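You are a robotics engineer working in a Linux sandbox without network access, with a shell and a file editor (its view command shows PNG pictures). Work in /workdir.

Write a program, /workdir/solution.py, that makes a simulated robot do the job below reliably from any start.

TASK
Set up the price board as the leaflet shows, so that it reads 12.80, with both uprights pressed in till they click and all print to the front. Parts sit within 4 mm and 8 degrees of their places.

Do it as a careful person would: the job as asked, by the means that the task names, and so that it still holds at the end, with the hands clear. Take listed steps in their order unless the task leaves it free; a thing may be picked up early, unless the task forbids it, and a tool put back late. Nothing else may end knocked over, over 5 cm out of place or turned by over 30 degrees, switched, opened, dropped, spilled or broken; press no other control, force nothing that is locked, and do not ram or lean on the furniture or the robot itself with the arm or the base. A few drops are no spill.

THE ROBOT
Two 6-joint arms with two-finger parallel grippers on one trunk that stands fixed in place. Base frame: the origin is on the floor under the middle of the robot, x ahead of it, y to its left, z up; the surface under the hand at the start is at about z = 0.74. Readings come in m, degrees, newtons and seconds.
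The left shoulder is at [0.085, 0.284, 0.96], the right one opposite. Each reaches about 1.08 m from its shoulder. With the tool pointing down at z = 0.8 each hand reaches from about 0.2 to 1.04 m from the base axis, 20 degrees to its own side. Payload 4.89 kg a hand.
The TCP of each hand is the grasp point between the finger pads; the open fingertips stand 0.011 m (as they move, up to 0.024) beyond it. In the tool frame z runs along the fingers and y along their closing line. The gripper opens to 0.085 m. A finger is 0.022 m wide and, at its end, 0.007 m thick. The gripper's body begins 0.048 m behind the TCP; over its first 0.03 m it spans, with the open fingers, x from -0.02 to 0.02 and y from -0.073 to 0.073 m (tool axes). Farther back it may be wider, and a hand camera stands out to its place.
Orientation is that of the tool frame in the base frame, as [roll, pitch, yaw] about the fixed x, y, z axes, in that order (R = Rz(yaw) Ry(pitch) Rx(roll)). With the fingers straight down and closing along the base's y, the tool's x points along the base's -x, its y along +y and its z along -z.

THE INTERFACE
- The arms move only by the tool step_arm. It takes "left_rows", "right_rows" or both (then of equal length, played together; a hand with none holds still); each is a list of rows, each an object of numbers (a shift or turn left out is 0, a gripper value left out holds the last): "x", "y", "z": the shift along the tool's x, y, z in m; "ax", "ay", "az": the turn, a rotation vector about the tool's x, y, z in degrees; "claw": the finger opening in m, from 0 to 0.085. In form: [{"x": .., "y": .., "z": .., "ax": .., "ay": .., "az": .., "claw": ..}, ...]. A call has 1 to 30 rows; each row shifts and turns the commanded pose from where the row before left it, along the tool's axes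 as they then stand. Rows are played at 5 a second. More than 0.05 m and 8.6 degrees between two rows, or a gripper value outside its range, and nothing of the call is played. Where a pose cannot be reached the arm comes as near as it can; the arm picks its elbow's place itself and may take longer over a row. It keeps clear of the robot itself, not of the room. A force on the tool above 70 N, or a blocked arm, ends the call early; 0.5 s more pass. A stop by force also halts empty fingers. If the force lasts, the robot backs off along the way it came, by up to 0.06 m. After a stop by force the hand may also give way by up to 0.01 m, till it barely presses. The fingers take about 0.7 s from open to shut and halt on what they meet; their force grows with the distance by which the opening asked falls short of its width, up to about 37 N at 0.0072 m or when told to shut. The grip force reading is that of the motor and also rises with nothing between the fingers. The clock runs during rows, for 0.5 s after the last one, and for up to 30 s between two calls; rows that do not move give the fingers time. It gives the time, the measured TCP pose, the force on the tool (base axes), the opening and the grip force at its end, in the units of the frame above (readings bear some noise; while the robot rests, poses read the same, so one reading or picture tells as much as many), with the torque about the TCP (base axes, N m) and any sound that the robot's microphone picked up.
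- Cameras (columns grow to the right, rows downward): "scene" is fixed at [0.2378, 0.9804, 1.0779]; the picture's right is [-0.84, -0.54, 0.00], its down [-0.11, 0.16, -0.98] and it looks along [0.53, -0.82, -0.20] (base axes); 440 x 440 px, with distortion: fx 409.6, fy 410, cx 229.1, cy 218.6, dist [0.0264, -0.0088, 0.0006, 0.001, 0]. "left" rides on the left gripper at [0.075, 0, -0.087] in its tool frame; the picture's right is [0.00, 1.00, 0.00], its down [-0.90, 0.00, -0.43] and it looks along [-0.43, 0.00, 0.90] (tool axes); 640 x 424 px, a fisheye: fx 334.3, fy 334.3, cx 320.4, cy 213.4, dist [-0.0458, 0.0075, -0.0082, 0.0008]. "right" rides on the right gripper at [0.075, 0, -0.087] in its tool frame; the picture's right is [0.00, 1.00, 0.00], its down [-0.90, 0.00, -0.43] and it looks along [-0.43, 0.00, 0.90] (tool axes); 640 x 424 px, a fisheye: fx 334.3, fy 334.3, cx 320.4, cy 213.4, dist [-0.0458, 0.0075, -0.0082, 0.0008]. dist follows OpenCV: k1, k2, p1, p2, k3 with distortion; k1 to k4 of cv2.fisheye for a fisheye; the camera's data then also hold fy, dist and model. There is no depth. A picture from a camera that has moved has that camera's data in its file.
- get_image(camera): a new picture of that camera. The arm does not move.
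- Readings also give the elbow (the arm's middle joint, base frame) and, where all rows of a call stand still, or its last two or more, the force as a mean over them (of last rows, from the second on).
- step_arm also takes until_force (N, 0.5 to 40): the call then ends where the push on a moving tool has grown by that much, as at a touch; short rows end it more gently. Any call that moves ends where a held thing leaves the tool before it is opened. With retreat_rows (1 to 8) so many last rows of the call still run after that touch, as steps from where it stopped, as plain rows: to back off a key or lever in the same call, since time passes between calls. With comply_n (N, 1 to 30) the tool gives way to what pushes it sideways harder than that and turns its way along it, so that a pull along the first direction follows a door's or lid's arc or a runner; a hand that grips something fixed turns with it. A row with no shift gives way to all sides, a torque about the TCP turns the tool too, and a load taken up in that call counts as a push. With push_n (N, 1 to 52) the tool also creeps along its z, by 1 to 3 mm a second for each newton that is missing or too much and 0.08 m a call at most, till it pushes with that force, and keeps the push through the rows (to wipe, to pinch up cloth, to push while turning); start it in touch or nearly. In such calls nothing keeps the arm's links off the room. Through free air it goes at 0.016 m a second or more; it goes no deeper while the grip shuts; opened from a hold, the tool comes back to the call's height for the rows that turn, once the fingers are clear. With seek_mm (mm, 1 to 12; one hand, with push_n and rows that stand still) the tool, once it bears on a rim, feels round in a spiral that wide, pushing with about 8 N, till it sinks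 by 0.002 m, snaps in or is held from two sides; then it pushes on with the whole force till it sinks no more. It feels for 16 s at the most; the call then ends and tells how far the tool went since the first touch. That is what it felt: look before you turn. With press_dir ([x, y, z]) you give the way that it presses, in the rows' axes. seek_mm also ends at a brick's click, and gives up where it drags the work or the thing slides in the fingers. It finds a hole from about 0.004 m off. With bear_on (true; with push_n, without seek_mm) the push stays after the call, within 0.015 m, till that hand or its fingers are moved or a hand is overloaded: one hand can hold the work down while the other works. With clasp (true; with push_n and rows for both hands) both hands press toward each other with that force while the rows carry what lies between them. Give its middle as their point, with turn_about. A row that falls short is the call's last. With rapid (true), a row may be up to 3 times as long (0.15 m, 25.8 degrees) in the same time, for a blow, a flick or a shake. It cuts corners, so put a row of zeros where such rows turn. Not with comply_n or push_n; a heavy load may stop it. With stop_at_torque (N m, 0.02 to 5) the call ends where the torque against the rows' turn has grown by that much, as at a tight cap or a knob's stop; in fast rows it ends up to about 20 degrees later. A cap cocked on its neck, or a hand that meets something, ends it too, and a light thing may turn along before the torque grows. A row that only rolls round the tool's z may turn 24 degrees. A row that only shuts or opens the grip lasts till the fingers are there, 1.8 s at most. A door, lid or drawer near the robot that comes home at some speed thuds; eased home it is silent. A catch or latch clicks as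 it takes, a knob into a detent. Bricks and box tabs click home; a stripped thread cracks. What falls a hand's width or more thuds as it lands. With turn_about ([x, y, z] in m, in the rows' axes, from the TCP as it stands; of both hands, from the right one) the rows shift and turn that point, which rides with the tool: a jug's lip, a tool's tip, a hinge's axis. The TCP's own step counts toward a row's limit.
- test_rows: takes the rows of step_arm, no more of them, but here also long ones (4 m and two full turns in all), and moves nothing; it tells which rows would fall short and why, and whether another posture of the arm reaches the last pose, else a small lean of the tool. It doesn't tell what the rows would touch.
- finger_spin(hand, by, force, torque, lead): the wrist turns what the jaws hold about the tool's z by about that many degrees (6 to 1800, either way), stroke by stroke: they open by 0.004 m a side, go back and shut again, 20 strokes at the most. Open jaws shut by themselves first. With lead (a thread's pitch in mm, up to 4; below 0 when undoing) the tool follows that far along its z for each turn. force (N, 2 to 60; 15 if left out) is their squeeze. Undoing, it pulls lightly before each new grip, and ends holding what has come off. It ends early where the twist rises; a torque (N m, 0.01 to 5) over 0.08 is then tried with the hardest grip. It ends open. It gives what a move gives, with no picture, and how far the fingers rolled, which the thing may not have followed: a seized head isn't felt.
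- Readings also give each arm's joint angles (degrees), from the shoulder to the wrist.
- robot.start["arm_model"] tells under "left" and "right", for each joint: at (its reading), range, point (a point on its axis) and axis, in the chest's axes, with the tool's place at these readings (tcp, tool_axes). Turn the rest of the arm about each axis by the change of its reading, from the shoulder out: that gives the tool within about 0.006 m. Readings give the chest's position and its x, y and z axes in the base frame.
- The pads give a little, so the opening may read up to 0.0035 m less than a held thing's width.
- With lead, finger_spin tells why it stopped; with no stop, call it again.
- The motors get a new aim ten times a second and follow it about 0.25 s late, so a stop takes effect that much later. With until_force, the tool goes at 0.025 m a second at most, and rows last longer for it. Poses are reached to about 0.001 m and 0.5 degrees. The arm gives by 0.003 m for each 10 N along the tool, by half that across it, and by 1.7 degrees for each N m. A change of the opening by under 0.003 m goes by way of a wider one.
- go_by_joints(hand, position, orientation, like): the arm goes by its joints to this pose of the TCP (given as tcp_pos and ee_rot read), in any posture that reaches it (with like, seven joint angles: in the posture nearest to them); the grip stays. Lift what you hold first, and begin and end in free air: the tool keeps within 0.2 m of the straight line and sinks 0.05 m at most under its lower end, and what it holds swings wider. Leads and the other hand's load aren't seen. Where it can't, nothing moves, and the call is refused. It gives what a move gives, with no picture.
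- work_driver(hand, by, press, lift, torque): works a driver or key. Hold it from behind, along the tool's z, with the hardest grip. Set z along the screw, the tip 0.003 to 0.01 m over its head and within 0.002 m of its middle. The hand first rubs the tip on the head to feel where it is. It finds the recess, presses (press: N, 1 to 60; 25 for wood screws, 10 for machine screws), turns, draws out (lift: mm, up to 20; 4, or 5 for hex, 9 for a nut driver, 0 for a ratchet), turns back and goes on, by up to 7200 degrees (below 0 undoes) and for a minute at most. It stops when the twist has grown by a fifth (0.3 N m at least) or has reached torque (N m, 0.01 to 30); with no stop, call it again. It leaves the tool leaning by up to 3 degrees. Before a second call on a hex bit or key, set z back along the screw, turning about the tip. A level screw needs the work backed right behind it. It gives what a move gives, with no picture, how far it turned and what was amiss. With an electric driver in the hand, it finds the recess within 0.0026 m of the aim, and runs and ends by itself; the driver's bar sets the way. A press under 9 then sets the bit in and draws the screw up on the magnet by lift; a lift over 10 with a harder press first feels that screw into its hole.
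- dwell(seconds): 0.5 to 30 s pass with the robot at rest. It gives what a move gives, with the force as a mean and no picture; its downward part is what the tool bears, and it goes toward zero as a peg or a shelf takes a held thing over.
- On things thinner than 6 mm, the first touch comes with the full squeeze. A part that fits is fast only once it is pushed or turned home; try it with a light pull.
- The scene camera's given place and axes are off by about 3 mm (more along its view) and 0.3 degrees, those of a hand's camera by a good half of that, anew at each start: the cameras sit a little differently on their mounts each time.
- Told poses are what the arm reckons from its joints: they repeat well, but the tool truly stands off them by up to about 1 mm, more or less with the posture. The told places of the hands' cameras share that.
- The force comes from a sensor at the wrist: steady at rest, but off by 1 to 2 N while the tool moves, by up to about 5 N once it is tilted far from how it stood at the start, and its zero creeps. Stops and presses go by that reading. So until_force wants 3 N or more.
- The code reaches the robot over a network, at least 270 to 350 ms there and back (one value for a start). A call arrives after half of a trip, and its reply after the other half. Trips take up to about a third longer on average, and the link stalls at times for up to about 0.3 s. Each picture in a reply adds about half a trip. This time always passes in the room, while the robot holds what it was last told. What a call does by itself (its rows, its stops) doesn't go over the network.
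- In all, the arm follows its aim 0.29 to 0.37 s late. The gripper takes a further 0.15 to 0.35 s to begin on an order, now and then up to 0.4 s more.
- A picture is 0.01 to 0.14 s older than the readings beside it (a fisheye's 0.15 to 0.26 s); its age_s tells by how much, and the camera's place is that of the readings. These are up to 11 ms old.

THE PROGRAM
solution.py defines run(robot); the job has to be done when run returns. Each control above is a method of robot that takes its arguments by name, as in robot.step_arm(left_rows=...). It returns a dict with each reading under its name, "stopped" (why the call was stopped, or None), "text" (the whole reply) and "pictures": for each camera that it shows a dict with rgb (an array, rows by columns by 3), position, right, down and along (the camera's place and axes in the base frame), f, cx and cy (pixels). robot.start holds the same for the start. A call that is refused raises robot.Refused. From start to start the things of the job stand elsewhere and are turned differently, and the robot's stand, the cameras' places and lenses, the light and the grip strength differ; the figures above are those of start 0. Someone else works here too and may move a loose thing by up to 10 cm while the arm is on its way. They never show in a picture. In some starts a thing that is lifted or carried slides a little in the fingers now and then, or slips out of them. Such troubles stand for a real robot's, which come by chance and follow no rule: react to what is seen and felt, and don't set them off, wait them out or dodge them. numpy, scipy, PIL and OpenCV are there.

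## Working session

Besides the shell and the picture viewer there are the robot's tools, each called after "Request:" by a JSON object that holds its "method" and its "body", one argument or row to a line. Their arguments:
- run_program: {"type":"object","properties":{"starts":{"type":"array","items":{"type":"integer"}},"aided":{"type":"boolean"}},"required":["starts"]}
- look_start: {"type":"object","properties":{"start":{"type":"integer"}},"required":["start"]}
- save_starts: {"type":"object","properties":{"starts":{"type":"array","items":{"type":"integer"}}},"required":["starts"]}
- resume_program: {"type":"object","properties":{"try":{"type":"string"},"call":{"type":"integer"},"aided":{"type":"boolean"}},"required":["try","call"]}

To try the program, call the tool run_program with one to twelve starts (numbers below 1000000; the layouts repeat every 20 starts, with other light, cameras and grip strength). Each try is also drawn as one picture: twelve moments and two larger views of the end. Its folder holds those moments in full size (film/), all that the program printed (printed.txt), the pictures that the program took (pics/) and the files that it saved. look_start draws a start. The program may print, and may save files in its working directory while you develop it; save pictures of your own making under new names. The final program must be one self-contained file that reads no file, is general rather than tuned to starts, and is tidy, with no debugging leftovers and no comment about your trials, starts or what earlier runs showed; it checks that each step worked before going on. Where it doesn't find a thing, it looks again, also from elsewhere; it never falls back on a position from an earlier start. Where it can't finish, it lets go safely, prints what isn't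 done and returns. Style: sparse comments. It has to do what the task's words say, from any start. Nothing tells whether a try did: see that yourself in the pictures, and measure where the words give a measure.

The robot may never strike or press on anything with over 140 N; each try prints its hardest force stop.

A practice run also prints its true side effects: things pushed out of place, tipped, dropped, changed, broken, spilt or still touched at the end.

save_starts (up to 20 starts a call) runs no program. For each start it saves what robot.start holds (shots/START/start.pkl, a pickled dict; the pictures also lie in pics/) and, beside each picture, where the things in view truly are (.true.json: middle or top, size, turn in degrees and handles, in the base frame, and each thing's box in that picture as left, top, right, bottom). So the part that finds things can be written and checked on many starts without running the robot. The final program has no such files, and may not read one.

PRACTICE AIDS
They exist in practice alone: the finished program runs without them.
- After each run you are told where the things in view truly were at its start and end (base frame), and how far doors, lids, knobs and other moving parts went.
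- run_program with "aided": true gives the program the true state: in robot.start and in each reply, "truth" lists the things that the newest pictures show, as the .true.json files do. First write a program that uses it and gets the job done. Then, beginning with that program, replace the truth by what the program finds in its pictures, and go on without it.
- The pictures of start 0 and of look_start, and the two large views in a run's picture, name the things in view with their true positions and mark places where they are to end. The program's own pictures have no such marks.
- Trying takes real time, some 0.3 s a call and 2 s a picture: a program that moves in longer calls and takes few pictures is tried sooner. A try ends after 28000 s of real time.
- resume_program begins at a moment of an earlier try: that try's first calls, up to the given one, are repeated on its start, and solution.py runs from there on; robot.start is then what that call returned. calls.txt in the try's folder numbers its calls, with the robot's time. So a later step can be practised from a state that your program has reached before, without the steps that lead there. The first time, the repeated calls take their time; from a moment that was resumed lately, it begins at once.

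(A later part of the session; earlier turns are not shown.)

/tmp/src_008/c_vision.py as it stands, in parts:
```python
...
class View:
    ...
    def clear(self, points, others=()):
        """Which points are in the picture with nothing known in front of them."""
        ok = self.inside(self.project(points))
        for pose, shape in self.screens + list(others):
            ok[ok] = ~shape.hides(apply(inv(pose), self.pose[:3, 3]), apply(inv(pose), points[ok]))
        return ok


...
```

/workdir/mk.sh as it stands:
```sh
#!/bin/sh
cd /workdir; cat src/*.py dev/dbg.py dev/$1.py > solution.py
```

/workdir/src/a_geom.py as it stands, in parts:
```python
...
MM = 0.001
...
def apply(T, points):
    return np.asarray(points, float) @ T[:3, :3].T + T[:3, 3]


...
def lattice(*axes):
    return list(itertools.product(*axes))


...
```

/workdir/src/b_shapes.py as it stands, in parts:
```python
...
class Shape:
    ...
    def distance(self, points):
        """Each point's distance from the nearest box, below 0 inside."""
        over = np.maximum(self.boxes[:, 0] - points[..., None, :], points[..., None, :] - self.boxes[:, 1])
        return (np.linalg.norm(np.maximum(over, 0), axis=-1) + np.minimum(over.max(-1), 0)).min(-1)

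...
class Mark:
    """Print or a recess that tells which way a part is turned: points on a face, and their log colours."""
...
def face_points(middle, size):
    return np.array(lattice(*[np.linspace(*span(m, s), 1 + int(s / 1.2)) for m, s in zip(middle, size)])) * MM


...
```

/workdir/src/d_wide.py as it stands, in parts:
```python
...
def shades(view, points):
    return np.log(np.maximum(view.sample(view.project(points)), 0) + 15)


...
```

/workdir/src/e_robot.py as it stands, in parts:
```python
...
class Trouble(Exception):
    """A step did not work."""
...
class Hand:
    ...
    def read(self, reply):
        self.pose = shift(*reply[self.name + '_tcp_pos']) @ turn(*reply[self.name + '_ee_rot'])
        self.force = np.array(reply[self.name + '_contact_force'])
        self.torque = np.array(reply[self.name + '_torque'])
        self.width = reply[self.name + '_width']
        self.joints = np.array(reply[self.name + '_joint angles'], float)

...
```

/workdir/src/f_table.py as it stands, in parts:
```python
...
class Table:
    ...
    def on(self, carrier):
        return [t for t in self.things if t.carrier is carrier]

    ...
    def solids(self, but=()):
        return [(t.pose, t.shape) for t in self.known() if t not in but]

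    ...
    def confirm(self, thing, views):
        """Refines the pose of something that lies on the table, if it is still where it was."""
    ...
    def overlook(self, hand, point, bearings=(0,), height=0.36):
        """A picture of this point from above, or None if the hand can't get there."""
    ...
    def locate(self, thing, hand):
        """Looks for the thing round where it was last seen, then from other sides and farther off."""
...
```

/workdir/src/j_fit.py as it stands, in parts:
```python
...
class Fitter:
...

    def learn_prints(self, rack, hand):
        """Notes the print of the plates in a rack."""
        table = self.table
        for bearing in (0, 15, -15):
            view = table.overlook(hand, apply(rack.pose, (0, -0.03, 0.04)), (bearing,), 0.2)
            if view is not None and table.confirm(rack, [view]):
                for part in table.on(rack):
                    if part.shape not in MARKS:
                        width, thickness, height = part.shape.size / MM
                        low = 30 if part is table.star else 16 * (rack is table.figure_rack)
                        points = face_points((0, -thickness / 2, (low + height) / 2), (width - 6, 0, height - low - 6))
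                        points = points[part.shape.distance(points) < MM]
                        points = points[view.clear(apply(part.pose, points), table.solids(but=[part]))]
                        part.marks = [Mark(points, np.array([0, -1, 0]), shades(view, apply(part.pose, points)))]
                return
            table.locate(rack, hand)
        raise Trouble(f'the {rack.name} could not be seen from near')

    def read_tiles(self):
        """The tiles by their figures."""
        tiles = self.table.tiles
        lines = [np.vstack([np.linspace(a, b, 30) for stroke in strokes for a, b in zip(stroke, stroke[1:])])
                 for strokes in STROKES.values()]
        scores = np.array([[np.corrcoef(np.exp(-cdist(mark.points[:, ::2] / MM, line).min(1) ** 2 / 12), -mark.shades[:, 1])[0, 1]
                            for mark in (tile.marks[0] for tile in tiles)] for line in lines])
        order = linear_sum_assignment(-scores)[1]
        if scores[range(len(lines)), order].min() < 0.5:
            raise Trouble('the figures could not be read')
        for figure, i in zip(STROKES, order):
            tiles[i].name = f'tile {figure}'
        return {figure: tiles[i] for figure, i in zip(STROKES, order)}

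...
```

View /workdir/v/a.png

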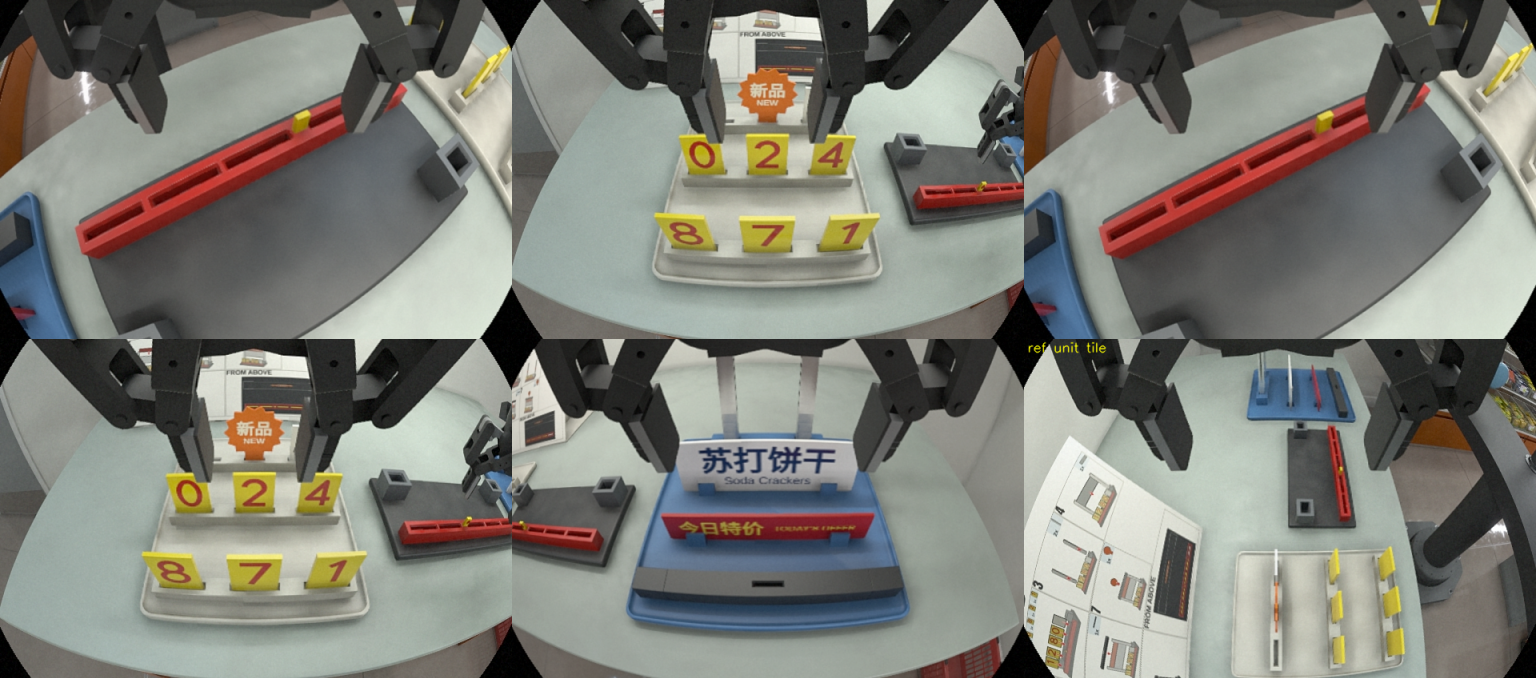

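```bash
cd /workdir && python3 - <<'E'
import re
p='src/j_fit.py'; s=open(p).read()
a=s.index("    def learn_prints"); b=s.index("    def read_tiles")
s=s[:a]+'''    def learn_prints(self, rack, hand):
        """Notes the print of the plates in a rack."""
        table = self.table
        for bearing, aim in lattice((0, 15, -15), (-0.02, 0.12)):
            view = table.overlook(hand, apply(rack.pose, (0, aim, 0.04)), (bearing,), 0.2)
            if view is None or not table.confirm(rack, [view]):
                table.locate(rack, hand)
                continue
            for part in [part for part in table.on(rack) if not part.marks]:
                width, thickness, height = part.shape.size / MM
                low = 30 if part is table.star else 16 * (rack is table.figure_rack)
                points = face_points((0, -thickness / 2, (low + height) / 2), (width - 6, 0, height - low - 6))
                points = points[part.shape.distance(points) < MM]
                seen = view.clear(apply(part.pose, points), table.solids(but=[part]))
                if seen.mean() > 0.8:
                    part.marks = [Mark(points[seen], np.array([0, -1, 0]), shades(view, apply(part.pose, points[seen])))]
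            if all(part.marks for part in table.on(rack)):
                return
        raise Trouble(f'the {rack.name} could not be seen from near')

'''+s[b:]
open(p,'w').write(s)
E
./mk.sh e7
```

```text
(no output)
```

Request:
{"method": "run_program", "body": {
  "starts": [0,1]
}}

```text
start 0: the program ran to its end; ended at 1283 s after 703 calls; force stops 1, the hardest at 70 N; side effects: none; picture: runs/013_start0/film.png
truly, at the start (base frame, m): price board base middle [0.795, -0.011, 0.764], turned 158.0 degrees; figure one tile middle [0.584, 0.272, 0.783], turned -90.0 degrees; figure two tile middle [0.674, 0.338, 0.783], turned -90.0 degrees; figure eight tile middle [0.583, 0.404, 0.783], turned -90.0 degrees; figure zero tile middle [0.673, 0.404, 0.783], turned -90.0 degrees; unit tile middle [0.764, 0.272, 0.783], turned -90.0 degrees; name panel middle [0.73, -0.275, 0.785], turned -90.0 degrees; offer panel middle [0.655, -0.275, 0.768], turned -90.0 degrees; top rail middle [0.592, -0.275, 0.759], turned -90.0 degrees; star flash middle [0.763, 0.338, 0.795], turned -90.0 degrees; grooved upright middle [0.807, -0.225, 0.85], turned -90.0 degrees; grooved upright middle [0.807, -0.325, 0.85], turned -90.0 degrees; figure seven tile middle [0.584, 0.338, 0.783], turned -90.0 degrees; figure four tile middle [0.674, 0.272, 0.783], turned -90.0 degrees; figure rack middle [0.694, 0.338, 0.752], turned -90.0 degrees; frame rack middle [0.7, -0.275, 0.757], turned -90.0 degrees
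truly, at the end (base frame, m): price board base middle [0.676, 0.045, 0.764], turned -90.0 degrees; figure one tile middle [0.637, 0.144, 0.789], turned -90.0 degrees; figure two tile middle [0.637, 0.097, 0.789], turned -90.0 degrees; figure eight tile middle [0.637, 0.041, 0.789], turned -91.0 degrees; figure zero tile middle [0.636, -0.004, 0.789], turned -91.0 degrees; unit tile middle [0.636, -0.053, 0.789], turned -90.0 degrees; name panel middle [0.709, 0.049, 0.85], turned -89.0 degrees; offer panel middle [0.726, 0.071, 0.774], turned -94.0 degrees; top rail middle [0.712, 0.045, 0.955], turned -91.0 degrees; star flash middle [0.763, 0.338, 0.795], turned -90.0 degrees; grooved upright middle [0.71, -0.067, 0.856], turned -90.0 degrees; grooved upright middle [0.712, 0.157, 0.856], turned -91.0 degrees; figure seven tile middle [0.583, 0.338, 0.783], turned -90.0 degrees; figure four tile middle [0.673, 0.272, 0.783], turned -90.0 degrees; figure rack middle [0.693, 0.338, 0.752], turned -90.0 degrees; frame rack middle [0.7, -0.275, 0.757], turned -90.0 degrees
way for the right hand
1279 !! stops so far: 1, the hardest at 70 N [[497.0, 451.0, 1100.0, 84.9], [712.0, 44.0, 1025.0, 38.0]]
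1282 !! stops so far: 1, the hardest at 70 N [[497.0, 451.0, 1100.0, 84.9], [500.0, -388.0, 1100.0, 85.1]]
Not in place: top rail, star
1282 cpu 149

start 1: the program ran to its end; ended at 871 s after 383 calls; force stops 0; side effects: sign name is still touched; picture: runs/013_start1/film.png
truly, at the start (base frame, m): price board base middle [0.765, -0.013, 0.764], turned -28.0 degrees; figure one tile middle [0.636, 0.238, 0.783], turned -98.0 degrees; figure two tile middle [0.734, 0.291, 0.783], turned -98.0 degrees; figure eight tile middle [0.654, 0.369, 0.783], turned -98.0 degrees; figure zero tile middle [0.743, 0.357, 0.783], turned -98.0 degrees; unit tile middle [0.814, 0.214, 0.783], turned -98.0 degrees; name panel middle [0.819, -0.327, 0.785], turned -83.0 degrees; offer panel middle [0.744, -0.336, 0.768], turned -83.0 degrees; top rail middle [0.682, -0.343, 0.759], turned -83.0 degrees; star flash middle [0.823, 0.279, 0.795], turned -98.0 degrees; grooved upright middle [0.889, -0.268, 0.85], turned -83.0 degrees; grooved upright middle [0.901, -0.367, 0.85], turned -83.0 degrees; figure seven tile middle [0.645, 0.303, 0.783], turned -98.0 degrees; figure four tile middle [0.725, 0.226, 0.783], turned -98.0 degrees; figure rack middle [0.754, 0.289, 0.752], turned -98.0 degrees; frame rack middle [0.789, -0.33, 0.757], turned -83.0 degrees
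truly, at the end (base frame, m): price board base middle [0.707, -0.011, 0.764], turned -88.0 degrees; figure one tile middle [0.664, 0.086, 0.789], turned -88.0 degrees; figure two tile middle [0.664, 0.041, 0.789], turned -88.0 degrees; figure eight tile middle [0.665, -0.015, 0.789], turned -88.0 degrees; figure zero tile middle [0.668, -0.062, 0.789], turned -88.0 degrees; unit tile middle [0.67, -0.109, 0.789], turned -88.0 degrees; name panel middle [0.741, -0.01, 0.904], turned -88.0 degrees; offer panel middle [0.744, -0.336, 0.768], turned -83.0 degrees; top rail middle [0.682, -0.343, 0.759], turned -83.0 degrees; star flash middle [0.822, 0.279, 0.795], turned -98.0 degrees; grooved upright middle [0.745, -0.122, 0.856], turned -89.0 degrees; grooved upright middle [0.738, 0.102, 0.856], turned -89.0 degrees; figure four tile middle [0.724, 0.226, 0.783], turned -98.0 degrees; figure rack middle [0.753, 0.289, 0.752], turned -98.0 degrees; figure seven tile middle [0.644, 0.303, 0.783], turned -98.0 degrees; frame rack middle [0.789, -0.33, 0.757], turned -83.0 degrees
not meet with the name panel
Stopped: the name panel is not fitted: the hands cannot meet with the name panel
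 870 TROUBLE no clear way for the left hand
The hands are not clear: no clear way for the left hand
Not in place: name panel, offer panel, top rail, star
 870 cpu 174
```

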